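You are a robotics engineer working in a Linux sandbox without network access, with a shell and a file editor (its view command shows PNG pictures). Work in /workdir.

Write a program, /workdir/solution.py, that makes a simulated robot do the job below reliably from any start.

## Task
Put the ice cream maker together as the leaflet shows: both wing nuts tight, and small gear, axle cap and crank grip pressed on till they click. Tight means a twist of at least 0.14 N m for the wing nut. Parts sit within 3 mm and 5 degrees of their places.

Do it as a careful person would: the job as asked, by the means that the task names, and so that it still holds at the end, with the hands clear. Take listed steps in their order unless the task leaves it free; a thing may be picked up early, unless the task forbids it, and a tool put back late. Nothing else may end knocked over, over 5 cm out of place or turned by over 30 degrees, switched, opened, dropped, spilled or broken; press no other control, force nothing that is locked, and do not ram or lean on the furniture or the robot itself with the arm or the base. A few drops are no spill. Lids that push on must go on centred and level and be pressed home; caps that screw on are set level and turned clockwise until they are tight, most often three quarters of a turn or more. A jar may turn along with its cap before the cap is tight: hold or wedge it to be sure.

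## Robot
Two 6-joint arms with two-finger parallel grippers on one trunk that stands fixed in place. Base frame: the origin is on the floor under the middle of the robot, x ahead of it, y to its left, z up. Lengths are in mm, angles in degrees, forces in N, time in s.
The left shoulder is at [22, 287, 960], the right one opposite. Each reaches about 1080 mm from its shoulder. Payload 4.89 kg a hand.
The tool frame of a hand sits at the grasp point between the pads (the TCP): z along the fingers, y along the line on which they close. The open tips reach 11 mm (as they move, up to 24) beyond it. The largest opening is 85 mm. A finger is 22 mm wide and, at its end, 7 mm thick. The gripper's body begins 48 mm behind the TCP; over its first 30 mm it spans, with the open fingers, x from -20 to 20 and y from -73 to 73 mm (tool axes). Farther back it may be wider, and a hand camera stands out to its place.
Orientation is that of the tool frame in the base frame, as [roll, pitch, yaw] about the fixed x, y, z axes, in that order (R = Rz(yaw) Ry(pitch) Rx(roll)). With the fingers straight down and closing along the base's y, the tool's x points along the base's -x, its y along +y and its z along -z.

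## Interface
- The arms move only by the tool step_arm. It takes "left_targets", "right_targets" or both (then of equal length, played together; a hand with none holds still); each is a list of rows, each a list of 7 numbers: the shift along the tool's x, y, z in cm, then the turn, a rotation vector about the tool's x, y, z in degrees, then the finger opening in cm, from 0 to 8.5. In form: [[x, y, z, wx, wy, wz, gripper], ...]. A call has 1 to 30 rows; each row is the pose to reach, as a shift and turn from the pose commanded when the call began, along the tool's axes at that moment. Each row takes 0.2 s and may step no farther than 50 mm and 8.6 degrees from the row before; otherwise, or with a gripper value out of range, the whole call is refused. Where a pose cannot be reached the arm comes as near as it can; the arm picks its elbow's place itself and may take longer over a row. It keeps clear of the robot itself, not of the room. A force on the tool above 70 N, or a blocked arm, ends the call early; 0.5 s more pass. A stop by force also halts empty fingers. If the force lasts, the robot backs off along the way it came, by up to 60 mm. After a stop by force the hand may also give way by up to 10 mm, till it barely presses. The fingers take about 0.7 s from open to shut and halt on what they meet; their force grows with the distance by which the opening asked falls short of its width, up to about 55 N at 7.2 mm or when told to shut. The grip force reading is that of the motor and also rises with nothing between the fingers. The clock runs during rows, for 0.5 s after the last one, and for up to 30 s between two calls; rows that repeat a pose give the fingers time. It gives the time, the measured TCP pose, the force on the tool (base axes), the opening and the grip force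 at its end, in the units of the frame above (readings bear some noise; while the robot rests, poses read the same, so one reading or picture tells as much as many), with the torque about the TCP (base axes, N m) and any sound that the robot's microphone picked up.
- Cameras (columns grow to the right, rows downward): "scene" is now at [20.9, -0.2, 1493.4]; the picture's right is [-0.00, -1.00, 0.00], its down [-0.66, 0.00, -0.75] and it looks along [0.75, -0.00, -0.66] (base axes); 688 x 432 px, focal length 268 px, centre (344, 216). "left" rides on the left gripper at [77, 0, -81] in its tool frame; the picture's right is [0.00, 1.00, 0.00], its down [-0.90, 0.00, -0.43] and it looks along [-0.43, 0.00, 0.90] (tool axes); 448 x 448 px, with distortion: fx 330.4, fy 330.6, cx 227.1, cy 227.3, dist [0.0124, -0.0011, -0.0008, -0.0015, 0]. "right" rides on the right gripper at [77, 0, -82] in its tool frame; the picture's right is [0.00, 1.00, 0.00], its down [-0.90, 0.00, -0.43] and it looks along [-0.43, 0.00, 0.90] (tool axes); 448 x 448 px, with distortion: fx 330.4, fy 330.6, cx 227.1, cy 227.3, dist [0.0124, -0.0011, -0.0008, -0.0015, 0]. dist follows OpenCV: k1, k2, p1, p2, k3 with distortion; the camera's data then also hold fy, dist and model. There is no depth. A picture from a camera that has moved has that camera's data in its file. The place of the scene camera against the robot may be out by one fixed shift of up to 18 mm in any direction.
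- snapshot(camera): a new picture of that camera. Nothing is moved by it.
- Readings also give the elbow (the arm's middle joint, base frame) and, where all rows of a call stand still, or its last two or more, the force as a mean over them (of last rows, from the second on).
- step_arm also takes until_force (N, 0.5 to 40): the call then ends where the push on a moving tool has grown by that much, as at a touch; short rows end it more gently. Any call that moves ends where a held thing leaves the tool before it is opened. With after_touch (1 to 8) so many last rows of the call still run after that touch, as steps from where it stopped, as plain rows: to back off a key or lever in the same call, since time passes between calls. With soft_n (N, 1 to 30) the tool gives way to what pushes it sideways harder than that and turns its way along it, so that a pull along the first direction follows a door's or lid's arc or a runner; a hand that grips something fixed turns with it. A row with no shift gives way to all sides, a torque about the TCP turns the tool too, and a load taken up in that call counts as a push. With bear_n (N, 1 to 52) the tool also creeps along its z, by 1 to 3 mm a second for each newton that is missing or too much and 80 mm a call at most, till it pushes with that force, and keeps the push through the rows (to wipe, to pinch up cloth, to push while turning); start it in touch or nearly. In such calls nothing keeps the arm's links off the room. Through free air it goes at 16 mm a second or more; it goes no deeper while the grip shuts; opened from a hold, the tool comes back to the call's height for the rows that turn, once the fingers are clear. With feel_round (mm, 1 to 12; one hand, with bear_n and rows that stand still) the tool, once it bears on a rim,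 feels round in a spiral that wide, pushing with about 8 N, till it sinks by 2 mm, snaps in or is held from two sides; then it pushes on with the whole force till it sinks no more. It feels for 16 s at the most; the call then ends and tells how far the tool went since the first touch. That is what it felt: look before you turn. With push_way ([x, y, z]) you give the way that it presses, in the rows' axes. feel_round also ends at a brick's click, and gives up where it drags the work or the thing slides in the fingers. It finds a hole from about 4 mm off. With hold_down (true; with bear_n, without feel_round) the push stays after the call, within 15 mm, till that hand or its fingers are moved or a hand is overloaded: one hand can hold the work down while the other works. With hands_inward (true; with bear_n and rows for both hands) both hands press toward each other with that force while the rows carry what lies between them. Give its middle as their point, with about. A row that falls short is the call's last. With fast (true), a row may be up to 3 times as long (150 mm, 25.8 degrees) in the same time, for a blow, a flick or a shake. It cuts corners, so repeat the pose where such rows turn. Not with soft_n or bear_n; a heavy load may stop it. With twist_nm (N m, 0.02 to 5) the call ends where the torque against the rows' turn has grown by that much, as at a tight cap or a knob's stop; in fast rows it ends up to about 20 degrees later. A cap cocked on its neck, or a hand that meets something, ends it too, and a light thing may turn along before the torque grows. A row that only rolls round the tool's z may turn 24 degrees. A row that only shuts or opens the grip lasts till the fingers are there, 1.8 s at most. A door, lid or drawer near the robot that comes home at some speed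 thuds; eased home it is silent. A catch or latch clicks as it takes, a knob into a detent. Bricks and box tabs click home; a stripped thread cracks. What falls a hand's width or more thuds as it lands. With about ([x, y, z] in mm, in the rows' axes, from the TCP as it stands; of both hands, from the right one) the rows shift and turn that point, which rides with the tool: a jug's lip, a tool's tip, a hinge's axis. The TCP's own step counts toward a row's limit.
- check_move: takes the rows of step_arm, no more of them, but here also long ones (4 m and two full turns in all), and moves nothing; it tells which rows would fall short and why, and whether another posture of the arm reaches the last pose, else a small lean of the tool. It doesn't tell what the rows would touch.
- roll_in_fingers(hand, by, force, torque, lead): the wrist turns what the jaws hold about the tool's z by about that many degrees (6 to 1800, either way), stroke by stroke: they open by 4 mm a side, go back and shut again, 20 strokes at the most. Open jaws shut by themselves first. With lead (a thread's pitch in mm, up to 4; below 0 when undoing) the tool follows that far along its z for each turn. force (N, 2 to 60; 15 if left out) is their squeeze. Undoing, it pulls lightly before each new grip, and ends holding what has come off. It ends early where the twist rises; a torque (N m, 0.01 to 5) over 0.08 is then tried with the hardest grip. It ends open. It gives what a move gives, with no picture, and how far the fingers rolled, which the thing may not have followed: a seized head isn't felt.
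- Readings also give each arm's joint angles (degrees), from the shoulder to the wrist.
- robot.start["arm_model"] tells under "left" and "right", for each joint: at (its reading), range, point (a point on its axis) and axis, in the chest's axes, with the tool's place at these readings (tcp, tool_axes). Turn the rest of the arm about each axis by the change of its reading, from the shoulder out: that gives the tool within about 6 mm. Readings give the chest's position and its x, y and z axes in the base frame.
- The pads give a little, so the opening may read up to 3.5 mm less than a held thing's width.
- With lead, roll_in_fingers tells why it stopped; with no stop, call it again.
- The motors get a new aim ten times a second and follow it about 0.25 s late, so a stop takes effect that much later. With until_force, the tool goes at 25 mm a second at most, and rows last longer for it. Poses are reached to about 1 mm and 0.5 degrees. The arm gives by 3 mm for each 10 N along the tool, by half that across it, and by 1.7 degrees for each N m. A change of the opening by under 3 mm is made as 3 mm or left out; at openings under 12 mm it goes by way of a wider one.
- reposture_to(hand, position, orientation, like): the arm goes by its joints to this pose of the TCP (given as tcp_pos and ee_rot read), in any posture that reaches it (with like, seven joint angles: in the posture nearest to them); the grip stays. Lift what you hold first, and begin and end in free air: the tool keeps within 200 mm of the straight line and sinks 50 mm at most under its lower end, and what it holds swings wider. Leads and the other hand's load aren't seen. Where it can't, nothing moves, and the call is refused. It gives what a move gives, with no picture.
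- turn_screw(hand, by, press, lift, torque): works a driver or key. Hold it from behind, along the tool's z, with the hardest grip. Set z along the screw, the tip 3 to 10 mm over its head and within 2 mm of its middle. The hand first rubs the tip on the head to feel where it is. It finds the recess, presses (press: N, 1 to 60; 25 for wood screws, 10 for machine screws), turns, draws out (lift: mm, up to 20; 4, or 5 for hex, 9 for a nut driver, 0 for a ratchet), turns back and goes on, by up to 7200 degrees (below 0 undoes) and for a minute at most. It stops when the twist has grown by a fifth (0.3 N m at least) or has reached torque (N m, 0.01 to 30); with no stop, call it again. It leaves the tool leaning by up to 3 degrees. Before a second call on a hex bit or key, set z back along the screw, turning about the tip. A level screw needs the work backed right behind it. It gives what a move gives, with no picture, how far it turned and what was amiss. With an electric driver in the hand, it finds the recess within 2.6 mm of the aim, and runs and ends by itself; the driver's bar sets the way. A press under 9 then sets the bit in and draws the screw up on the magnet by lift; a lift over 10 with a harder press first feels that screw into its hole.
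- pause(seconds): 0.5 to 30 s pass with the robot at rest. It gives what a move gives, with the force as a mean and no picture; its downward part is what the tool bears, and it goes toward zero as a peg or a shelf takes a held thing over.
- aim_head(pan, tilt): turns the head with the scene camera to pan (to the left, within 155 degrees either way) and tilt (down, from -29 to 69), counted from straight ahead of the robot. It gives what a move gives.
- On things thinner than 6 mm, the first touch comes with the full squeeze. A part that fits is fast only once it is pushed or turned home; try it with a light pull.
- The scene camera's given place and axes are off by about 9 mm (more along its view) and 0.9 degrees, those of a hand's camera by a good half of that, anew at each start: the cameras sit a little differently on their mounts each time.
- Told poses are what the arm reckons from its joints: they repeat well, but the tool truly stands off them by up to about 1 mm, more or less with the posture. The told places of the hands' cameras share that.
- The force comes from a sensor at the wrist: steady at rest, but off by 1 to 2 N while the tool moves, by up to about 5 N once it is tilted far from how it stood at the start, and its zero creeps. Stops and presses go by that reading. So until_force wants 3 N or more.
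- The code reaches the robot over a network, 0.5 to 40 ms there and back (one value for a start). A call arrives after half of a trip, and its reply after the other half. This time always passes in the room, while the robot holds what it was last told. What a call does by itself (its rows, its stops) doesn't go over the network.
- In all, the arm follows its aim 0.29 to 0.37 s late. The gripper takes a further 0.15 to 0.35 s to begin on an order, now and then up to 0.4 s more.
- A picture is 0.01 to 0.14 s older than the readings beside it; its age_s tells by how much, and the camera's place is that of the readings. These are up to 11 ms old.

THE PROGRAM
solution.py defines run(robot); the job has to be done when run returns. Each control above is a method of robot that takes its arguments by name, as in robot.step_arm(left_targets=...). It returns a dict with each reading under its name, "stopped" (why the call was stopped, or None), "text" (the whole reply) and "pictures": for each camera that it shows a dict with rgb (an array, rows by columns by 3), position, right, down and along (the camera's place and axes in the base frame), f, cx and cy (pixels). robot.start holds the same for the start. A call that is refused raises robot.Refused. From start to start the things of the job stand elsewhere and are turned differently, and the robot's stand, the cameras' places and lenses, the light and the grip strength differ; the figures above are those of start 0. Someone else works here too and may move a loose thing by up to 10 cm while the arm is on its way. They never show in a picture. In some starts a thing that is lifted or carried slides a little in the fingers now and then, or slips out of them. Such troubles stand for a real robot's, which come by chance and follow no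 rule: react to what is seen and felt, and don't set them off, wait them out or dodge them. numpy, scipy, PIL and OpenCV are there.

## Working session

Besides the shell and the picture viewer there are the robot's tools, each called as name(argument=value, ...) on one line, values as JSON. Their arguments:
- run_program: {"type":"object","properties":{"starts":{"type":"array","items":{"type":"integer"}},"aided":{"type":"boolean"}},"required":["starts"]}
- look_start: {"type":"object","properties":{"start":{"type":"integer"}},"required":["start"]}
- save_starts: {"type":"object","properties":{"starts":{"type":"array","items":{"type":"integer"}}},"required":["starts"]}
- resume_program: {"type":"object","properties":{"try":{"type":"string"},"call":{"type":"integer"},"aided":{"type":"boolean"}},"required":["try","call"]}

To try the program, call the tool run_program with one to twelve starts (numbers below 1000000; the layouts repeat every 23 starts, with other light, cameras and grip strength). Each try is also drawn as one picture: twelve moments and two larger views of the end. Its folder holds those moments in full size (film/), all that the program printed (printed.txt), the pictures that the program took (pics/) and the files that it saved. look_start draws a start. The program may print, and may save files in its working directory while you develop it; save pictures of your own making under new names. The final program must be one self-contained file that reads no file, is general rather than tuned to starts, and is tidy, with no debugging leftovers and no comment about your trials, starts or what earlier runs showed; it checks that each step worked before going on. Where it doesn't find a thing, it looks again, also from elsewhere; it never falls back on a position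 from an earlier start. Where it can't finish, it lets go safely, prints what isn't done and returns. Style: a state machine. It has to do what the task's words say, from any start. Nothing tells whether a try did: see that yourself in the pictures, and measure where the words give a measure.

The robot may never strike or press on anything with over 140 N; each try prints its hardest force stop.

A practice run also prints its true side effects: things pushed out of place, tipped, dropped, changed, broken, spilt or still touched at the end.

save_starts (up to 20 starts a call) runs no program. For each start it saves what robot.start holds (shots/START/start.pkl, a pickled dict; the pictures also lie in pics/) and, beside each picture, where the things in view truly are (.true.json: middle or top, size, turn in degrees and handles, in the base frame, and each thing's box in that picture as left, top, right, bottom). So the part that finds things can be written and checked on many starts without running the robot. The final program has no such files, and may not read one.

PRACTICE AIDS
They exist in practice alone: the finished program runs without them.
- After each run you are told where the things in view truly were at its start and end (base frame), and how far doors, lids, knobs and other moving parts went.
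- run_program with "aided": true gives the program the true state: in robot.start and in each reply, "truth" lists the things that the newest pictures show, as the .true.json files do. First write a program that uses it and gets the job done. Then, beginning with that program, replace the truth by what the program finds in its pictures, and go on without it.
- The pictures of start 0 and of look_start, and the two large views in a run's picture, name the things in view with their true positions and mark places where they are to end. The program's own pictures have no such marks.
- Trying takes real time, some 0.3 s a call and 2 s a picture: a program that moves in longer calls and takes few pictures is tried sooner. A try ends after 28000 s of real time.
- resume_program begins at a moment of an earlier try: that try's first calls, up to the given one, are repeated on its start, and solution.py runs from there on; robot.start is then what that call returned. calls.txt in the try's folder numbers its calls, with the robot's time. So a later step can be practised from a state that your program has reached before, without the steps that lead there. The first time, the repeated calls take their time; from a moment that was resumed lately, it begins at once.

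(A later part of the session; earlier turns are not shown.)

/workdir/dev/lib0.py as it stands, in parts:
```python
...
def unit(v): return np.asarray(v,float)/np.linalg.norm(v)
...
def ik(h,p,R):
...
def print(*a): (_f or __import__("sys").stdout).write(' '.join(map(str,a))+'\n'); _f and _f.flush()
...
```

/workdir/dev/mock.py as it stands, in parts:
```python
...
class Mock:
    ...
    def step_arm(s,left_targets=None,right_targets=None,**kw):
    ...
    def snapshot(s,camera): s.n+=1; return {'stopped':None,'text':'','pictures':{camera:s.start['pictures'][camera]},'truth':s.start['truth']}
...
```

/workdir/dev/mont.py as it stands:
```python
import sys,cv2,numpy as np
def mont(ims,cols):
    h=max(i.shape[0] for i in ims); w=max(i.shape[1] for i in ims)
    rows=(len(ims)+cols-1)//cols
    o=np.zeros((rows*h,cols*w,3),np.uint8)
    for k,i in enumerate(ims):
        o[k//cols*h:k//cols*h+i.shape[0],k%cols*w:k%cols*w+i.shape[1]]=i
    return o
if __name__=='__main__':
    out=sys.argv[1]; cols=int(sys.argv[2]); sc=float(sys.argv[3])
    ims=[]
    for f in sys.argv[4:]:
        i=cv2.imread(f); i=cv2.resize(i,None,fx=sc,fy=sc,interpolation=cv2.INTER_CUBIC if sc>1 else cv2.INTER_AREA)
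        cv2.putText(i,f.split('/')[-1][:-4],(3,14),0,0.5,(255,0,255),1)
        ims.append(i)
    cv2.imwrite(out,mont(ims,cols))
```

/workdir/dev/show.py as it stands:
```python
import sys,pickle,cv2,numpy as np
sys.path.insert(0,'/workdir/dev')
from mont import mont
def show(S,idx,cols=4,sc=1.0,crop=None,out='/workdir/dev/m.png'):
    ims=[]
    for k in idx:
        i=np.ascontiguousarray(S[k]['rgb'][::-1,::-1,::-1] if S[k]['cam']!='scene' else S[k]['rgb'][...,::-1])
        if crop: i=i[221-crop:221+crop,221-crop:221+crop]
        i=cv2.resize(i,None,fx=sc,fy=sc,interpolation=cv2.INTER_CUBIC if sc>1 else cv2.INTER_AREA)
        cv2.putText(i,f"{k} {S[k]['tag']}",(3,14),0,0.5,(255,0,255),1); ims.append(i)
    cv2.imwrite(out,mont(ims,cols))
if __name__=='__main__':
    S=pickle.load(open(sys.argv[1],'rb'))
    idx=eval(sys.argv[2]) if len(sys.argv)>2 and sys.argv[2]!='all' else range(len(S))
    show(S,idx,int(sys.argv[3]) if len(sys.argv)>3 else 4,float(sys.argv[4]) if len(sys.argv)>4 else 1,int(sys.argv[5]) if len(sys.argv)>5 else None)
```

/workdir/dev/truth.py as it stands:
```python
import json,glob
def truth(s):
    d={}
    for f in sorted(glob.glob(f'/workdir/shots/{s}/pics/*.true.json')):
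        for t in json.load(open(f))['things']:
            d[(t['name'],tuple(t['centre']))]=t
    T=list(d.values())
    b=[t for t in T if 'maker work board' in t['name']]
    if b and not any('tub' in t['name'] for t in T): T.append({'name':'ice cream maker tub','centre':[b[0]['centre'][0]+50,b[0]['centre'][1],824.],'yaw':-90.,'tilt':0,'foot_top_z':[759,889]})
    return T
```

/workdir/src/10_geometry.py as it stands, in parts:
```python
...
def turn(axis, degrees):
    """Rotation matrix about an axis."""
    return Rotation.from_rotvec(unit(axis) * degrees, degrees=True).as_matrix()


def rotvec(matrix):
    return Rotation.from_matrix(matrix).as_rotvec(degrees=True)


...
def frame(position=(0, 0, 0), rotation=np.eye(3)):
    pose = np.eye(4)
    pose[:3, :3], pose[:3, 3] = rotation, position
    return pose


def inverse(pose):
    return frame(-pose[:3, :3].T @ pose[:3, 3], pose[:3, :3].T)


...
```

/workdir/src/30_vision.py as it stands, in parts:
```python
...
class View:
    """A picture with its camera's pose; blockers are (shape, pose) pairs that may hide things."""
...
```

```bash
cd /workdir && cat runs/016_start27/solution.py | sed -n '/^def fork/,$p' | tail -n +13; cat runs/016_start27/log.txt | cut -c1-230 | head -120
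```

```text
    b.verbose=False; b.move(h,q+[*err,clear+45],R2,settle=0); b.verbose=True; b.move(h,q+[*err,clear+6],R2,settle=3); seen(b,h,name); print('expect z',q[2])
    down(b,h,clear+10,2.5,f=4); seen(b,h,name)
    if b.pose(h)[0][2]>q[2]+3:
        b.rows(h,[[0]*7]*3,bear_n=8,feel_round=3,push_way=list(R2.T@-UP)); b.rep(h,'feel'); seen(b,h,name); b.truth('tub')
        if b.pose(h)[0][2]>q[2]+3: down(b,h,b.pose(h)[0][2]-q[2]+3,2.5,f=4); seen(b,h,name)
    if press:
        for f in (15,30,45):
            b.rows(h,[[0]*7]*5,bear_n=f,push_way=list(R2.T@-UP)); b.rep(h,f'bear{f}')
            if 'heard' in b.last['text']: break
        seen(b,h,name); b.truth('tub')
def ins(b,h,name,cz,w,d,opening,R,R2,st,seat,clear,err=(0,0),c=None,press=0):
    b.verbose=False
    t=tr(b,name) if c is None else None
    c=np.array([*t['centre'][:2],t['foot_top_z'][0]+cz]) if c is None else c
    p=pick(b,h,c,R,w,d,opening,0,high=900); off=R.T@(c-p); b.verbose=False
    b.move(h,[p[0],p[1],990],R,settle=0); q=np.array([*st,seat+cz])-R2@off
    land(b,h,name,q,R2,clear,err,press)
    b.grip(h,opening); b.shift(h,[0,0,60]); seen(b,h,name)
def over(b,h,xy,R,g):
    b.verbose=False; b.move(h,[*b.pose(h)[0][:2],990],settle=0); b.move(h,[*xy,990],R,g=g,settle=0); b.move(h,[*xy,900],R); b.snap(h,'over')
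def run(robot):
    b=B(robot); h='left'; b.verbose=False; ax=(896.6,-0.2)
    try:
        R=tool(-15,15); over(b,h,(882,378),R,36); ins(b,h,'spacer',6,24,1.5,36,R,tool(-15,15),ax,876,30,(1.5,1)); b.move(h,[650,300,1000],DOWN)
        h='right'; R=tool(18,10); over(b,h,(833,-382),R,46); ins(b,h,'small gear',6,34.3,2,46,R,tool(0,10),(839.6,0.6),885,10,(-1,1.5),press=1)
        R=tool(0,28); over(b,h,(740,-180),R,24); t=tr(b,'crank wheel'); c=np.array([t['centre'][0]+31,t['centre'][1],759+23.]); ins(b,h,'crank wheel',23,7.8,5,24,R,R,(ax[0]+31,ax[1]),885,21,(1,1.5),c=c); b.truth('small gear')
        R=tool(15,18); over(b,h,(680,-285),R,30); ins(b,h,'cap',9,18.2,3,30,R,R,ax,895,11,(1.5,-1),press=1)
        R=tool(-6,-35); over(b,h,(700,-334),R,34); t=tr(b,'grip'); print(t); w=tr(b,'crank wheel'); print(w)
        a=Rz(-6)@Ry(86)@UP; c=np.array(t['centre'])+a*7+[0,0,0.5]; p=pick(b,h,c,R,22.4,5,34,0,high=900); off=R.T@(c-p); b.verbose=False
        b.move(h,[p[0],p[1],990],R,settle=0); seen(b,h,'grip'); R2=tool(10,51); pin=np.array(w['centre'][:2])+31*(Rz(w['yaw']+90)@[1,0,0])[:2]
        q=np.array([*pin,895+25])-R2@off; land(b,h,'grip',q,R2,20,(0,0),1)
        b.grip(h,34); b.shift(h,[0,0,60]); seen(b,h,'grip'); b.truth()
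        b.move(h,[650,-300,1020],DOWN)
    finally:
        b.save()
[465.2] grip p[876.3,379.6,786.0] r[-180.0,15.1,164.8] F[-0.5,-0.3,1.2] T[0.08,-0.04,0.01] w24.1 gf54.5 el75.1  
[470.8] move p[892.9,2.1,939.2] r[179.7,15.0,164.9] F[-0.4,-0.2,1.3] T[0.05,-0.02,-0.01] w24.1 gf54.5 el31.4  
   truth wheel spacer [899.0, 1.0, 917.0] 116.0 0 [912.0, 921.0]
expect z 903.2957881572135
[472.5] down p[892.7,2.4,932.8] r[179.7,15.0,164.9] F[-0.7,0.3,2.3] T[-0.01,-0.02,0.01] w24.1 gf54.7 el32.3 in row 5 (left hand): the force on the tool changed by as much as w 
   truth wheel spacer [898.0, 1.0, 910.0] 116.0 0 [906.0, 915.0]
[478.6] feel p[890.6,1.1,902.8] r[179.9,15.4,165.0] F[-0.5,0.0,2.6] T[0.04,0.01,0.0] w24.1 gf54.6 el36.7 in row 3 (left hand): it sank and bears again,or is held from two  ['the left tool went since the first touch: [-1.9,-1.3,-29
   truth wheel spacer [896.0, 0.0, 880.0] 116.0 0 [876.0, 885.0]
   truth ice cream maker tub [839.0, 1.0, 824.0] -91.0 0 [759.0, 889.0]
[480.2] grip p[890.6,1.1,902.8] r[179.9,15.4,165.0] F[-0.3,0.0,2.0] T[0.03,0.01,0.01] w36.3 gf0.1 el36.7  
[481.3] shift p[891.0,0.8,962.2] r[179.9,15.4,165.0] F[-0.1,-0.1,1.0] T[0.05,-0.02,-0.03] w36.3 gf0.1 el29.9  
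   truth wheel spacer [896.0, 0.0, 880.0] 116.0 0 [876.0, 885.0]
[484.1] move p[649.7,300.2,1000.9] r[179.9,0.1,-179.9] F[-0.1,-0.2,1.7] T[0.07,-0.01,0.0] w36.3 gf0.0 el93.0  
[493.6] grip p[829.5,-382.9,785.6] r[-180.0,9.8,-162.2] F[-0.4,1.0,1.4] T[-0.14,-0.06,-0.03] w35.1 gf53.8 el81.0  
[499.2] move p[834.3,0.9,927.6] r[-179.8,9.7,179.9] F[-1.3,0.8,0.4] T[-0.1,-0.19,-0.03] w35.1 gf53.6 el42.7  
   truth small gear [837.0, 2.0, 906.0] -179.0 0 [901.0, 911.0]
expect z 911.3218152434258
[500.7] down p[834.6,0.9,921.6] r[-179.8,9.7,179.9] F[-1.5,0.7,2.1] T[-0.08,-0.21,-0.02] w35.1 gf53.6 el43.2 in row 5 (right hand): the force on the tool changed by as much as  
   truth small gear [837.0, 2.0, 900.0] -179.0 0 [895.0, 905.0]
[508.4] feel p[837.6,-0.9,912.9] r[179.8,9.7,179.8] F[-1.2,0.4,2.7] T[0.0,-0.16,-0.01] w35.1 gf54.2 el43.7 in row 3 (right hand): it sank and bears again,or is held from two ['the right tool went since the first touch: [2.8,-1.9,-
   truth small gear [841.0, 0.0, 891.0] -179.0 0 [886.0, 896.0]
   truth ice cream maker tub [839.0, 1.0, 824.0] -91.0 0 [759.0, 889.0]
[510.0] bear15 p[838.0,-0.5,912.4] r[179.6,10.0,179.8] F[-2.0,0.1,14.7] T[0.03,-0.05,-0.01] w35.1 gf53.7 el43.9  
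[511.7] bear30 p[838.1,-0.4,912.1] r[179.6,10.6,179.8] F[-1.9,-0.3,29.1] T[-0.04,-0.14,-0.02] w35.1 gf54.3 el44.7  
[513.3] bear45 p[838.6,-0.4,906.0] r[179.5,11.0,179.8] F[-2.9,1.1,37.9] T[-0.12,-0.13,-0.03] w35.1 gf53.2 el45.7  ['heard: snap']
   truth small gear [841.0, 1.0, 890.0] -179.0 1 [885.0, 895.0]
   truth ice cream maker tub [840.0, 1.0, 824.0] -91.0 0 [759.0, 889.0]
[515.6] grip p[838.3,-0.5,905.6] r[179.4,10.9,179.8] F[-0.3,0.2,0.6] T[-0.02,-0.04,-0.01] w45.5 gf0.1 el46.0  
[516.7] shift p[838.9,-0.4,943.4] r[180.0,9.7,179.9] F[-0.9,0.6,1.2] T[-0.06,-0.12,-0.03] w45.5 gf0.1 el40.1  
   truth small gear [840.0, 1.0, 890.0] -179.0 0 [885.0, 895.0]
[527.3] grip p[737.1,-180.4,798.0] r[-180.0,27.6,-179.7] F[-1.7,0.3,1.0] T[0.0,-0.19,-0.04] w8.1 gf54.3 el102.9  
[532.4] move p[920.2,0.5,951.9] r[-179.7,27.7,179.9] F[-2.6,1.1,0.6] T[-0.13,-0.32,-0.08] w8.1 gf55.0 el36.7  
   truth crank wheel [898.0, 2.0, 928.0] -90.0 0 [912.0, 943.0]
expect z 924.7661278087564
[534.1] down p[920.2,0.7,944.4] r[-179.7,27.7,179.9] F[-1.9,1.2,2.2] T[-0.11,-0.12,-0.08] w8.1 gf54.5 el37.4 in row 6 (right hand): the force on the tool changed by as much as  
   truth crank wheel [898.0, 2.0, 921.0] -90.0 0 [905.0, 936.0]
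[538.1] feel p[920.4,-0.5,932.1] r[-179.7,27.2,-179.6] F[-2.8,-0.3,1.2] T[-0.03,-0.33,-0.03] w8.1 gf54.7 el38.0 in row 3 (right hand): it sank and bears again,or is held from two ['the right tool went since the first touch: [0.2,-
   truth crank wheel [898.0, 0.0, 912.0] -89.0 7 [892.0, 933.0]
   truth ice cream maker tub [840.0, 1.0, 824.0] -91.0 0 [759.0, 889.0]
[539.3] down p[920.4,-0.5,932.1] r[-179.7,27.2,-179.6] F[-2.6,0.0,1.8] T[0.0,-0.32,-0.03] w8.1 gf54.7 el38.0 in row 3 (right hand): the force on the tool changed by as much as  
   truth crank wheel [898.0, 0.0, 912.0] -89.0 7 [892.0, 933.0]
[540.8] grip p[920.4,-0.5,932.0] r[-179.7,27.2,-179.6] F[-2.2,0.3,1.3] T[-0.02,-0.25,-0.03] w24.4 gf0.2 el38.0  
[541.8] shift p[920.2,-0.5,991.5] r[-179.7,27.1,-179.6] F[-2.0,0.6,0.7] T[-0.07,-0.28,-0.06] w24.4 gf0.0 el31.9  
   truth crank wheel [897.0, -1.0, 900.0] -86.0 0 [885.0, 915.0]
   truth small gear [840.0, 1.0, 890.0] -179.0 0 [885.0, 895.0]
[551.5] grip p[674.1,-286.6,787.4] r[-179.9,17.8,-164.9] F[-1.2,0.1,1.3] T[-0.03,-0.17,-0.04] w17.8 gf54.8 el114.4  
[556.9] move p[891.9,-3.9,941.2] r[179.8,17.9,-165.0] F[-1.8,1.1,1.7] T[-0.15,-0.21,-0.1] w17.8 gf55.1 el37.9  
   truth axle cap [897.0, -1.0, 921.0] -90.0 0 [913.0, 929.0]
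expect z 923.8243935049495
[558.7] down p[891.6,-3.8,933.4] r[179.8,17.9,-165.0] F[-0.8,0.9,1.0] T[-0.1,-0.08,-0.05] w17.8 gf54.6 el38.7 in row 6 (right hand): the force on the tool changed by as much as  
   truth axle cap [897.0, -1.0, 913.0] -90.0 0 [905.0, 921.0]
[570.0] feel p[893.1,-11.1,925.1] r[-179.8,19.0,-165.7] F[9.0,-2.7,8.1] T[-0.05,-0.33,-0.05] w17.8 gf55.1 el41.8  ['the right tool went since the first touch: [1.6,-7.6,0.0]']
   truth axle cap [899.0, -9.0, 905.0] -91.0 1 [897.0, 913.0]
   truth ice cream maker tub [843.0, -2.0, 824.0] -96.0 0 [759.0, 889.0]
[571.6] bear15 p[892.7,-11.1,924.9] r[-179.9,19.3,-165.7] F[9.6,-1.7,14.7] T[-0.01,-0.39,-0.04] w17.8 gf54.7 el42.4  
[573.3] bear30 p[892.6,-11.1,924.0] r[-179.8,19.9,-165.7] F[7.1,-4.1,29.0] T[0.09,-0.43,0.0] w17.8 gf54.4 el43.3  ['heard: snap']
   truth axle cap [899.0, -8.0, 903.0] -91.0 2 [895.0, 912.0]
   truth ice cream maker tub [842.0, -2.0, 824.0] -96.0 0 [759.0, 889.0]
[575.6] grip p[892.7,-11.1,924.1] r[-179.8,19.6,-165.7] F[-0.8,-1.0,1.2] T[0.12,-0.1,0.03] w30.3 gf0.0 el43.1  
[576.6] shift p[890.3,-9.4,965.1] r[179.9,18.1,-165.8] F[-1.4,0.6,-0.1] T[-0.07,-0.22,-0.06] w30.3 gf0.1 el37.2  
   truth axle cap [899.0, -8.0, 904.0] -91.0 0 [896.0, 912.0]
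{'name': 'crank grip', 'centre': [700.0, -334.0, 770.0], 'size': [23.0, 23.0, 36.0], 'yaw': -106.0, 'tilt': 85, 'foot_top_z': [753.0, 787.0]}
{'name': 'crank wheel', 'centre': [899.0, -8.0, 900.0], 'size': [89.0, 89.0, 30.0], 'yaw': -92.0, 'tilt': 0, 'foot_top_z': [885.0, 915.0]}
[586.3] grip p[717.4,-335.7,785.8] r[-179.8,-34.7,173.8] F[1.3,-0.1,1.6] T[-0.01,0.09,0.01] w22.6 gf54.3 el59.7  
   truth crank grip [700.0, -334.0, 974.0] -104.0 85 [958.0, 991.0]
[592.6] move p[916.7,-12.1,956.8] r[179.9,51.0,-170.3] F[-3.8,1.3,1.0] T[-0.13,-0.32,-0.22] w22.6 gf54.4 el62.7  
   truth crank grip [931.0, -9.0, 938.0] -145.0 3 [919.0, 956.0]
expect z 931.7334543733671
[595.5] down p[916.5,-11.7,935.7] r[179.9,51.0,-170.2] F[-3.5,1.0,0.2] T[-0.11,-0.38,-0.2] w22.6 gf54.5 el63.2 in row 11 (right hand): the force on the tool changed by as much as 
   truth crank grip [930.0, -9.0, 916.0] -145.0 3 [898.0, 935.0]
[599.0] feel p[916.1,-10.8,932.0] r[179.7,51.5,-170.5] F[-4.1,1.7,2.2] T[0.1,-0.3,-0.12] w22.6 gf54.8 el63.5 in row 3 (right hand): it sank and bears again,or is held from two ['the right tool went since the first touch: [-0.4,0.8
   truth crank grip [930.0, -8.0, 913.0] -145.0 3 [894.0, 932.0]
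   truth ice cream maker tub [842.0, -2.0, 824.0] -96.0 0 [759.0, 889.0]
[600.7] bear15 p[917.1,-11.6,930.5] r[179.5,52.2,-170.8] F[-2.7,1.8,12.9] T[0.06,-0.47,-0.28] w22.6 gf54.7 el63.5  
[602.3] bear30 p[919.0,-12.4,926.4] r[179.7,53.5,-170.8] F[5.1,1.6,26.2] T[0.01,-0.81,-0.27] w22.6 gf54.3 el63.6  ['heard: pop']
   truth crank grip [933.0, -9.0, 910.0] -145.0 8 [890.0, 930.0]
   truth ice cream maker tub [842.0, -2.0, 824.0] -96.0 0 [759.0, 889.0]
[604.2] grip p[919.8,-12.4,926.0] r[179.7,53.3,-170.9] F[-3.5,0.5,1.0] T[-0.06,-0.3,-0.14] w33.7 gf0.2 el63.4  
[605.2] shift p[918.9,-10.5,969.2] r[-179.8,51.5,-170.1] F[-2.9,0.9,-0.2] T[-0.08,-0.38,-0.19] w33.7 gf0.0 el61.8  
   truth crank grip [930.0, -9.0, 913.0] -145.0 0 [895.0, 931.0]
   truth cream can [843.0, -2.0, 810.0] 17.0 0 [771.0, 849.0]
   truth dasher [843.0, -2.0, 835.0] -94.0 0 [774.0, 895.0]
   truth can cover [843.0, -2.0, 854.0] -95.0 0 [843.0, 864.0]
   truth gear bridge [863.0, -5.0, 886.0] -96.0 0 [867.0, 906.0]
   truth flanged bush [843.0, -2.0, 876.0] 120.0 0 [868.0, 885.0]
   truth wheel spacer [898.0, -8.0, 880.0] 112.0 0 [876.0, 885.0]
   truth crank wheel [899.0, -8.0, 900.0] -91.0 0 [885.0, 915.0]
   truth wing nut [834.0, -75.0, 885.0] -161.0 0 [876.0, 894.0]
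   truth wing nut [850.0, 71.0, 885.0] -99.0 0 [876.0, 894.0]
   truth small gear [843.0, -2.0, 890.0] 176.0 0 [885.0, 895.0]
   truth axle cap [899.0, -8.0, 905.0] -103.0 0 [897.0, 913.0]
   truth crank grip [930.0, -9.0, 913.0] -145.0 0 [895.0, 931.0]
   truth ice cream maker tub [842.0, -2.0, 824.0] -96.0 0 [759.0, 889.0]
   truth ice cream maker leaflet [1117.0, -5.0, 883.0] -105.0 0 [750.0, 1015.0]
   truth ice cream maker work board [790.0, 0.0, 774.0] -90.0 0 [750.0, 799.0]
[608.1] move p[648.6,-299.9,1019.5] r[179.9,0.2,179.7] F[-0.6,1.0,1.6] T[-0.12,-0.08,-0.02] w33.7 gf0.0 el91.5  
```

```bash
cd /workdir && python - <<'E'
import sys; sys.path.insert(0,'dev')
from truth import truth
import numpy as np
names=['can','dasher','cover','bridge','bush','spacer','wheel','small gear','cap','grip','nut']
for s in range(23):
    T=truth(s)+ (truth(s+23) if s+23<40 else [])
    tub=[t for t in T if 'tub' in t['name']]
    if tub: tub=tub[0]
    else:
        d=[t for t in T if 'dasher' in t['name']]
        tub={'centre':[d[0]['centre'][0]+115,d[0]['centre'][1]-170]} if d else {'centre':[0,0]}
    out=f"{s:2d} tub{tub['centre'][0]:.0f},{tub['centre'][1]:.0f} |"
    seen=set()
    for n in names:
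        for t in truth(s):
            if (t['name'].endswith(n) ) :
                c=t['centre']; k=(n,tuple(c))
                if k in seen: continue
                seen.add(k)
                out+=f" {n[-4:]}({c[0]-tub['centre'][0]:.0f},{c[1]-tub['centre'][1]:.0f}"+(f",{c[2]:.0f} y{t['yaw']:.0f}" if n in('bridge','nut','grip') else '')+(f" t{t['tilt']}" if t['tilt'] else '')+")"
    print(out)
E
```

```text
 0 tub840,-50 | can(-5,151) sher(-115,170) over(63,321) idge(94,-246,781 y-104 t14) bush(-33,389) acer(-80,281) heel(-110,-158) gear(-64,-353) cap(-164,-258) grip(-111,-338,770 y-91 t85) nut(123,136,757 y-134 t90) nut(-169,408,766 y107 t90)
 1 tub840,0 | can(-29,177) sher(-115,170) over(-122,411) idge(50,-309,782 y-33 t5) bush(29,402) acer(-98,280) heel(-150,-46) gear(-95,-290) cap(-160,-285) grip(-106,-227,770 y-55 t86) nut(-147,73,766 y-154 t90) nut(-189,323,766 y-54 t90)
 2 tub890,-100 | can(30,170) sher(-115,170) over(30,290) idge(41,-255,786 y103 t5) bush(7,378) acer(-90,415) heel(-125,-180) gear(-78,-261) cap(-160,-285) grip(-130,-355,777 y-90) nut(-160,209,766 y-151 t90) nut(-226,391,756 y34 t121)
 3 tub890,-50 | can(30,170) sher(-115,170) over(30,290) idge(57,-292,782 y-152 t6) bush(-78,444 t90) acer(7,395) heel(-139,-195) gear(-2,-383) cap(-160,-285) grip(-126,-344,770 y-54 t86) nut(-151,146,766 y-25 t90) nut(-210,213,759 y117)
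 4 tub840,0 | can(-3,172) sher(-115,170) over(30,290) idge(21,-230,786 y-90) bush(-49,411) heel(-125,-180) gear(-7,-382) cap(-160,-285) grip(-140,-329,770 y176 t86) nut(-112,88,766 y-145 t90) nut(-196,173,768 y-49)
 5 tub840,-50 | can(-8,198) sher(-115,170) over(37,386) idge(24,-205,787 y94 t5) bush(-88,257) acer(-57,378) heel(-125,-180) gear(33,-335) cap(-175,-278) grip(-150,-357,770 y89 t85) nut(-106,82,766 y-137 t90) nut(-212,263,761 y8 t21)
 6 tub890,50 | can(1,154) sher(-115,170) over(26,385) idge(21,-230,786 y-90) bush(15,268) acer(-75,365) heel(-97,-154) gear(-49,-376) cap(-180,-323) grip(-109,-252,770 y18 t86) nut(74,284,766 y-177 t90) nut(-210,357,757 y-96 t90)
 7 tub840,0 | can(59,158) sher(-115,170) over(52,381) idge(11,-286,786 y56 t6) bush(-34,441) acer(-129,389) heel(-160,-126) gear(-95,-290) cap(-160,-285) grip(-110,-368,770 y-32 t86) nut(114,276,757 y122 t90) nut(-212,244,761 y-173 t18)
 8 tub890,50 | can(74,181) sher(-115,170) over(-63,423 t14) idge(62,-295,781 y-163 t5) bush(-3,288) acer(41,329) heel(-152,-51) gear(-3,-382) cap(-176,-266) grip(-119,-318,770 y-46 t86) nut(-64,154,766 y-111 t90) nut(-209,367,758 y-80 t145)
 9 tub840,-50 | can(-28,158) sher(-115,170) over(51,343) idge(40,-205,787 y-145 t5) bush(-70,318) acer(-119,447) heel(-154,-154) gear(-63,-352) cap(-160,-285) grip(-112,-274,770 y30 t86) nut(80,208,766 y-173 t90) nut(-167,385,766 y-63 t90)
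10 tub840,100 | can(92,205) sher(-115,170) over(12,384) idge(47,-242,786 y-25 t9) bush(27,294) acer(-84,376) heel(-146,-138) gear(0,-371) cap(-174,-224) grip(-131,-321,770 y-94 t86) nut(110,293,757 y-17 t86) nut(-189,343,766 y83 t90)
11 tub890,50 | can(30,170) sher(-115,170) over(22,394) idge(21,-230,786 y-90) bush(34,285) acer(-71,324) heel(-105,-170) gear(-69,-315) cap(-169,-322) grip(-122,-344,770 y148 t86) nut(-81,185,766 y36 t90) nut(-145,400,766 y-4 t90)
12 tub890,0 | can(30,170) sher(-115,170) over(30,290) idge(26,-319,783 y-116 t5) bush(4,395) acer(-67,394) heel(-160,-130) gear(-79,-303) cap(-179,-231) grip(-130,-355,777 y-90) nut(-167,260,766 y165 t90)
13 tub840,100 | can(98,221) sher(-115,170) over(25,401) idge(-16,-331,783 y88 t3) bush(-101,303) acer(-52,432) heel(-149,-183) gear(104,-267 t31) cap(-160,-285) grip(-151,-77,770 y35 t86) nut(-152,208,766 y-164 t90) nut(-185,324,766 y140 t90)
14 tub840,100 | can(30,170) sher(-115,170) over(6,301) idge(56,-241,786 y-76 t4) acer(-81,317) heel(-152,-255) gear(-62,-366) cap(-104,55) grip(-130,-355,777 y-90) nut(-111,244,766 y71 t90) nut(-212,228,760 y144 t10)
15 tub890,100 | can(60,177) sher(-115,170) over(55,308) idge(50,-255,786 y107 t5) bush(-43,293) acer(-117,340) heel(-125,-180) gear(-7,-365) cap(-174,-260) grip(-117,-284,770 y-43 t86) nut(-54,120,766 y-39 t90) nut(-189,324,766 y-114 t90)
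16 tub840,-50 | can(86,166) sher(-115,170) over(58,282) idge(23,-338,783 y129 t4) bush(-48,267) acer(38,363) heel(-76,-150) gear(-56,-368) cap(-160,-285) grip(-113,-290,770 y-124 t86) nut(-80,139,766 y76 t90) nut(-192,391,766 y-179 t90)
17 tub840,-100 | can(-7,186) sher(-115,170) over(2,327) idge(88,-292,781 y-108 t7) bush(-93,435) acer(-39,407) heel(-143,-111) gear(-59,-332) cap(-170,-274) grip(-160,-358,770 y31 t86) nut(114,303,757 y61 t90) nut(-179,320,766 y-95 t90)
18 tub840,100 | can(14,165) sher(-115,170) over(56,387) idge(50,-291,783 y-35 t5) bush(-103,402) acer(-102,316) heel(-159,-86) gear(-97,-377) cap(-178,-194) grip(-52,-143,770 y-43 t86) nut(-162,142,766 y-59 t90) nut(-198,185,768 y-180)
19 tub840,0 | can(1,171) sher(-115,170) over(-46,397) idge(27,-204,786 y-110) bush(33,274) acer(-127,395) heel(-158,-222) gear(-28,-346) cap(-172,-317) grip(-114,-110,770 y-90 t86) nut(-152,303,766 y-8 t90) nut(-182,399,766 y-132 t90)
20 tub840,-50 | can(83,154) sher(-115,170) over(29,399) idge(19,-219,783 y93 t6) bush(-96,266) acer(-101,379) heel(-153,-175) gear(-9,-362) cap(-160,-285) grip(-155,-343,770 y93 t86) nut(16,244,766 y84 t90) nut(-169,332,766 y-56 t90)
21 tub890,0 | can(-4,168) sher(-115,170) over(0,307) idge(54,-264,785 y112 t5) bush(-105,307) acer(-62,419) heel(-110,-153) gear(-36,-364) cap(-171,-230) grip(26,-115,770 y-13 t86) nut(-131,236,766 y28 t90) nut(-194,316,766 y-179 t90)
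22 tub840,100 | can(30,170) sher(-115,170) over(25,324) idge(-38,-319,785 y54 t5) bush(-80,369) acer(17,407) heel(-91,-151) gear(-96,-290) cap(-172,-258) grip(-109,-74,770 y-158 t86) nut(-141,311,766 y86 t90) nut(-219,237,756 y-73 t121)
```

```bash
cd /workdir && python dev/show.py runs/006_start4/shots.pkl "[0,3,8,12,15,18,22,26,30,40,44,56]" 4 0.9
```

```text
(no output)
```

View /workdir/dev/m.png

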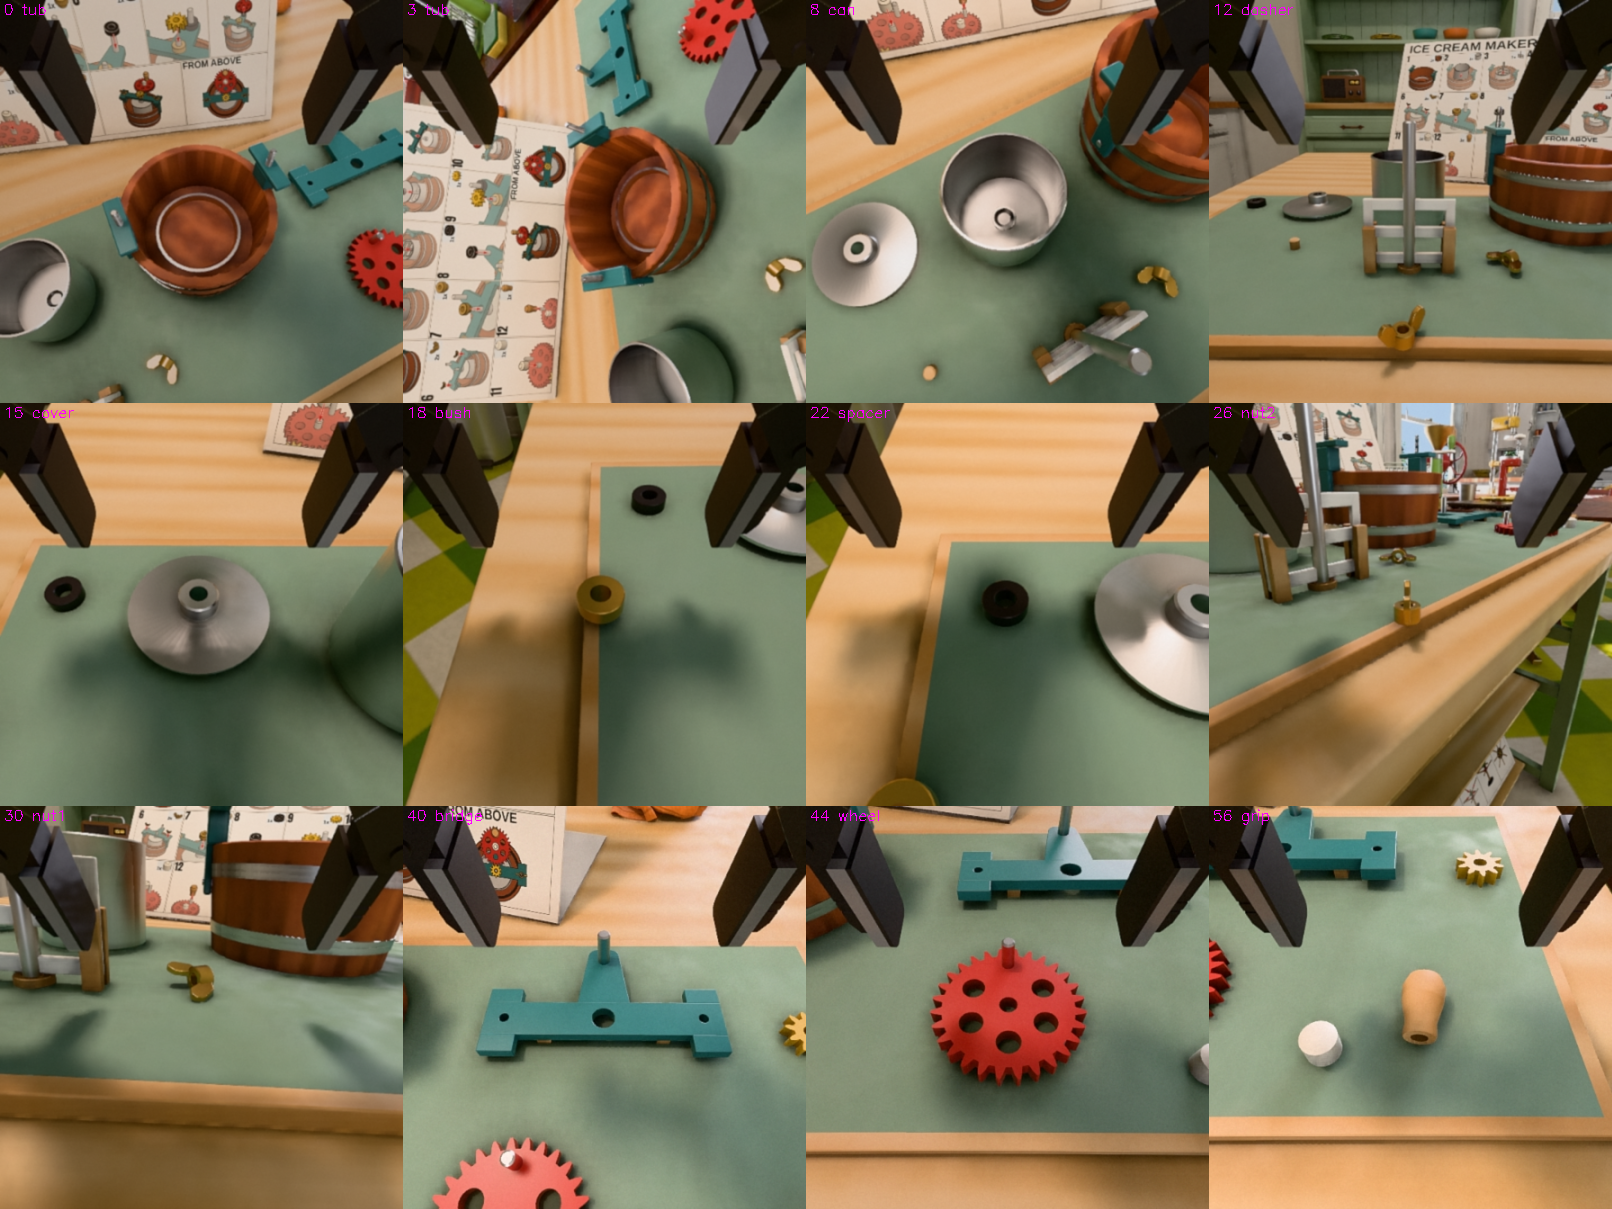

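```bash
cd /workdir
cat > src/00_head.py <<'E'
"""Puts the ice cream maker together with two arms.

The hand cameras survey the table, calibrate themselves from these pictures and find the parts by
fitting models to their outlines. A state machine then takes the parts in the leaflet's order: it
looks closely, plans a grasp, stands the part up first where need be, lines it up by sight, feels it
into place, screws or presses it fast and checks the result. Lengths are in mm, angles in degrees.
"""
import itertools
from collections import namedtuple

import cv2
import numpy as np
from scipy.optimize import least_squares
from scipy.spatial.transform import Rotation
E
cat > src/40_arms.py <<'E'
# ---------------------------------------------------------------- the arms

UPPER_ARM, FOREARM, WRIST_SIDE, WRIST_LINK, HAND = 425.0, 392.0, 134.0, 100.0, 242.0
DOWNWARD = np.diag([-1.0, 1.0, -1.0])
WIDE_OPEN = 85.0


def dot(a, b):
    return np.sum(a * b, axis=-1)


def tool_axes(azimuth, lean):
    """Fingers that lean from straight down toward an azimuth, the camera behind them."""
    return turn(UP, azimuth) @ turn((0, 1, 0), -lean) @ DOWNWARD


def blend(start, end, share):
    spin = Rotation.from_rotvec(share * rotvec(start[:3, :3].T @ end[:3, :3]), degrees=True)
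    return frame(start[:3, 3] + share * (end[:3, 3] - start[:3, 3]), start[:3, :3] @ spin.as_matrix())


def gap(one, other):
    """The distance and the angle between two poses."""
    return (np.linalg.norm(one[:3, 3] - other[:3, 3]), np.linalg.norm(rotvec(one[:3, :3].T @ other[:3, :3])))


class Link:
    """The connection to the robot, with its newest readings and the sounds that it has heard."""

    def __init__(self, robot):
        self.robot, self.readings, self.sounds = robot, robot.start, []

    def step(self, **arguments):
        self.readings = self.robot.step_arm(**arguments)
        self.sounds += [line for line in self.readings['text'].splitlines() if line.startswith('heard')]
        return self.readings['stopped']

    def heard(self, sound):
        return any(sound in line for line in self.sounds)


class Arm:
    """One arm: its kinematics, its plain moves and its camera."""

    def __init__(self, link, name):
        self.link, self.name = link, name
        start = link.robot.start
        self.base = np.add(start['chest position'], start['arm_model'][name]['point'][0])
        self.side = np.sign(self.base[1])
        self.opening = min(self.width, WIDE_OPEN)
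        self.mount = inverse(self.pose) @ told_pose(start['pictures'][name])
        self.correction = np.eye(4)
        self.load = None

    def reading(self, key):
        return np.array(self.link.readings[f'{self.name}_{key}'], float)

    @property
    def pose(self):
        return frame(self.reading('tcp_pos'), Rotation.from_euler('xyz', self.reading('ee_rot'), True).as_matrix())

    @property
    def width(self):
        return float(self.reading('width'))

    def solve(self, poses):
        """Joint angles for tool poses (NaN out of reach), and the middles of the two wrist housings."""
        x, z, hub = poses[..., :3, 0], poses[..., :3, 2], poses[..., :3, 3] - HAND * poses[..., :3, 2] - self.base
        radius = np.maximum(np.hypot(hub[..., 0], hub[..., 1]), WRIST_SIDE)
        azimuth = np.arctan2(hub[..., 1], hub[..., 0]) + self.side * np.arcsin(WRIST_SIDE / radius)
        out = np.stack([np.cos(azimuth), np.sin(azimuth), 0 * azimuth], -1)
        across = np.cross(UP, out)
        link = unit(np.cross(z, across))
        wrist = hub - WRIST_LINK * link
        far, high = dot(wrist, out), wrist[..., 2]
        bend = (far ** 2 + high ** 2 - UPPER_ARM ** 2 - FOREARM ** 2) / (2 * UPPER_ARM * FOREARM)
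        elbow = np.arccos(np.where(abs(bend) <= 1, bend, np.nan))
        shoulder = np.arctan2(far, high) - np.arctan2(FOREARM * np.sin(elbow), UPPER_ARM + FOREARM * bend)
        angles = [-self.side * azimuth, shoulder, elbow,
                  shoulder + elbow + np.arctan2(link[..., 2], dot(link, out)),
                  np.pi / 2 + self.side * np.arcsin(np.clip(dot(z, across), -1, 1)),
                  self.side * np.arctan2(dot(np.cross(link, x), z), -dot(link, x))]
        housings = np.stack([wrist, wrist + self.side * WRIST_SIDE * across], -2) + self.base
        return np.degrees(np.stack(angles, -1)), housings

    def pose_at(self, angles):
        azimuth, shoulder, elbow, pitch, swivel, roll = np.radians(angles)
        out = np.array([np.cos(azimuth), -self.side * np.sin(azimuth), 0])
        across, rise = np.cross(UP, out), pitch - shoulder - elbow
        link = np.cos(rise) * out + np.sin(rise) * UP
        z = np.sin(swivel) * np.cross(across, link) - self.side * np.cos(swivel) * across
        x = self.side * np.sin(roll) * np.cross(z, link) - np.cos(roll) * link
        place = (self.base - self.side * WRIST_SIDE * across + WRIST_LINK * link + HAND * z
                 + UPPER_ARM * (np.sin(shoulder) * out + np.cos(shoulder) * UP)
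                 + FOREARM * (np.sin(shoulder + elbow) * out + np.cos(shoulder + elbow) * UP))
        return frame(place, np.c_[x, np.cross(z, x), z])

    def strain(self, poses):
        """How awkward poses are for the arm: 0 when easy, infinite when out of reach."""
        _, shoulder, elbow, pitch, swivel, roll = np.moveaxis(self.solve(poses)[0], -1, 0)
        fits = ((elbow > 13) & (elbow < 150) & (shoulder < 100) & (abs(pitch - 105) < 150)
                & (abs(swivel - 90) < 62) & (abs(roll) < 167))
        return np.where(fits, np.maximum(34 - elbow, 0) ** 2 / 200 + (roll / 150) ** 2, np.inf)

    def follow(self, poses, **options):
        """Runs through poses, a row each, and tells why it was stopped, if it was."""
        start, poses = self.pose, list(poses)
        while poses:
            count = 1
            while count < min(len(poses), 30) and gap(start, poses[count])[1] < 135:
                count += 1
            steps = [inverse(start) @ pose for pose in poses[:count]]
            stopped = self.rows([[*step[:3, 3] / 10, *rotvec(step[:3, :3])] for step in steps], **options)
            if stopped:
                return stopped
            start, poses = poses[count - 1], poses[count:]
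        return None

    def rows(self, steps, **options):
        targets = [[float(value) for value in (*step, self.opening / 10)] for step in steps]
        return self.link.step(**{f'{self.name}_targets': targets}, **options)

    def line(self, start, end, pace=45.0):
        distance, angle = gap(start, end)
        count = int(max(distance / pace, angle / 7.8)) + 1
        return [blend(start, end, (k + 1) / count) for k in range(count)]

    def arc(self, start, end):
        """The poses along the way by the joints; none where an end is out of reach."""
        first, last = self.solve(np.array([start, end]))[0]
        if np.isnan(first + last).any():
            return None
        fine = [self.pose_at(angles) for angles in np.linspace(first, last, 13)]
        effort = np.cumsum([0] + [max(np.divide(gap(a, b), (44, 7.4))) + 1e-6 for a, b in zip(fine, fine[1:])])
        shares = np.interp(np.linspace(0, effort[-1], int(effort[-1]) + 2), effort, np.linspace(0, 1, 13))
        return [self.pose_at(first + share * (last - first)) for share in shares[1:]]

    def move(self, pose, pace=45.0, rest=1, **options):
        return self.follow(self.line(self.pose, pose, pace) + [pose] * rest, **options)

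    def settle(self, pose, within=0.3):
        """Corrects the last bit of a move."""
        for _ in range(3):
            distance, angle = gap(self.pose, pose)
            if distance < within and angle < within:
                break
            self.move(pose)

    def grip(self, opening):
        self.opening = float(np.clip(opening, 0, WIDE_OPEN))
        self.rows([np.zeros(6)] * 2)

    def photograph(self):
        picture = self.link.robot.snapshot(camera=self.name)['pictures'][self.name]
        view = View(picture, told_pose(picture) @ self.correction, [(fingers(self.width), self.pose)])
        if self.load:
            view.load = (self.load.shape, self.pose @ self.load.pose)
        return view

    def watching(self, spot, distance, azimuth, lean):
        """The tool pose from which the camera looks at a spot; lean is that of its line of sight."""
        camera = turn(UP, azimuth) @ turn((0, 1, 0), -lean) @ np.array([[0, 1, 0], [1, 0, 0], [0, 0, -1]])
        return frame(spot - distance * camera[:, 2], camera) @ inverse(self.mount)
E
cat > /tmp/t.py <<'E'
import sys; sys.path.insert(0,'/workdir/dev')
for f in ('00_head','10_geometry','30_vision','40_arms'): exec(open(f'/workdir/src/{f}.py').read())
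import pickle, lib0
def told_pose(p):
    u,_,v=np.linalg.svd(np.c_[p['right'],p['down'],p['along']]); return frame(p['position'],u@v)
class R: start=pickle.load(open('/workdir/shots/0/start.pkl','rb'))
L=Link(R); A={h:Arm(L,h) for h in('left','right')}
for h,a in A.items():
    print(a.base,a.solve(a.pose)[0].round(1),a.reading('joint angles'),a.solve(a.pose)[1].round(0)); print(a.mount.round(3))
    for k in range(3):
        P=frame((700,100*k,900),turn(np.random.randn(3),40)@DOWNWARD); q=a.solve(P)[0]; print(q.round(1),lib0.ik(h,P[:3,3],P[:3,:3]).round(1),abs(a.pose_at(q)-P).max().round(6))
    print(a.watching(np.array([800,0,759]),300,0,25.5).round(2))
for s in range(0,40,3):
    d=pickle.load(open(f'/workdir/shots/{s}/start.pkl','rb')); print(s,list(d['pictures']),d['left_tcp_pos'],d['right_tcp_pos'],d['left_ee_rot'],d['chest position'],d['chest axes'][0],d['pictures']['left']['f'],d['left_width'])
E
python /tmp/t.py; head -30 runs/016_start27/calls.txt | cut -c1-200; grep -o "heard[^']*" runs/016_start27/log.txt; ls runs/016_start27/pics | head
```

```text
[ 59.9 420.  960. ] [16.   6.7 87.5 94.2 90.  16. ] [16.   6.6  0.  87.6 94.3 90.  16. ] [[ 446.  170. 1354.]
 [ 483.  298. 1354.]]
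[[ 1.00e-03 -9.02e-01 -4.31e-01  7.71e+01]
 [ 1.00e+00  1.00e-03  1.00e-03  3.00e-01]
 [-0.00e+00 -4.31e-01  9.02e-01 -8.13e+01]
 [ 0.00e+00  0.00e+00  0.00e+00  1.00e+00]]
[ 27.8  64.6  23.7  62.1 104.7  58.3] [ 27.8  64.6  23.7  62.1 104.7  58.3] 0.0
[ 8.9 54.  45.7 64.8 69.9  7.6] [ 8.9 54.  45.8 64.8 69.9  7.6] 0.0
[ 14.6  47.6  57.   76.7 109.8  41.3] [ 14.6  47.6  57.   76.7 109.8  41.3] 0.0
[[-1.0000e+00  0.0000e+00 -0.0000e+00  7.4787e+02]
 [ 0.0000e+00  1.0000e+00 -0.0000e+00 -3.9000e-01]
 [ 0.0000e+00 -0.0000e+00 -1.0000e+00  9.4841e+02]
 [ 0.0000e+00  0.0000e+00  0.0000e+00  1.0000e+00]]
[  59.9 -420.   960. ] [-13.6 -13.1 113.1 100.1  90.2 -13.6] [-13.6 -13.1   0.  113.1 100.1  90.2 -13.5] [[ 373. -358. 1306.]
 [ 341. -488. 1306.]]
[[ 0.0000e+00 -9.0300e-01 -4.3100e-01  7.7357e+01]
 [ 1.0000e+00 -0.0000e+00  1.0000e-03  1.4000e-02]
 [-1.0000e-03 -4.3100e-01  9.0300e-01 -8.1836e+01]
 [ 0.0000e+00  0.0000e+00  0.0000e+00  1.0000e+00]]
[ 17.5  53.1  46.2  78.2  72.2 -15.3] [ 17.5  53.1  46.3  78.2  72.2 -15.3] 0.0
[ 18.6  46.   71.3 123.1  50.4  23.3] [ 18.6  46.   71.3 123.1  50.4  23.3] 0.0
1 1.6 s step_arm
2 4.5 s step_arm
3 5.7 s step_arm
4 9.2 s step_arm
5 10.0 s step_arm
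6 11.3 s step_arm
7 12.5 s step_arm
8 16.0 s step_arm
9 16.8 s step_arm
10 18.7 s step_arm
11 20.1 s step_arm
12 21.1 s step_arm
13 22.4 s step_arm
14 23.4 s step_arm
15 25.0 s step_arm
16 26.9 s step_arm
17 27.0 s snapshot
18 28.8 s step_arm
19 28.9 s snapshot
20 30.5 s step_arm
21 31.5 s step_arm
22 33.1 s step_arm
23 33.1 s snapshot
24 34.6 s step_arm
25 35.8 s step_arm
26 35.8 s snapshot
27 37.4 s step_arm
28 38.5 s step_arm
29 39.7 s step_arm
30 40.7 s step_arm
heard: snap
heard: snap
heard: snap
heard: pop
339_left.json
339_left.png
347_left.json
347_left.png
349_left.json
349_left.png
351_left.json
351_left.png
354_left.json
354_left.pngTraceback (most recent call last):
  File "/tmp/t.py", line 11, in <module>
    P=frame((700,100*k,900),turn(np.random.randn(3),40)@DOWNWARD); q=a.solve(P)[0]; print(q.round(1),lib0.ik(h,P[:3,3],P[:3,:3]).round(1),abs(a.pose_at(q)-P).max().round(6))
                                                                                                     ^^^^^^^^^^^^^^^^^^^^^^^^^^^^^^^^^
AttributeError: 'NoneType' object has no attribute 'round'
```

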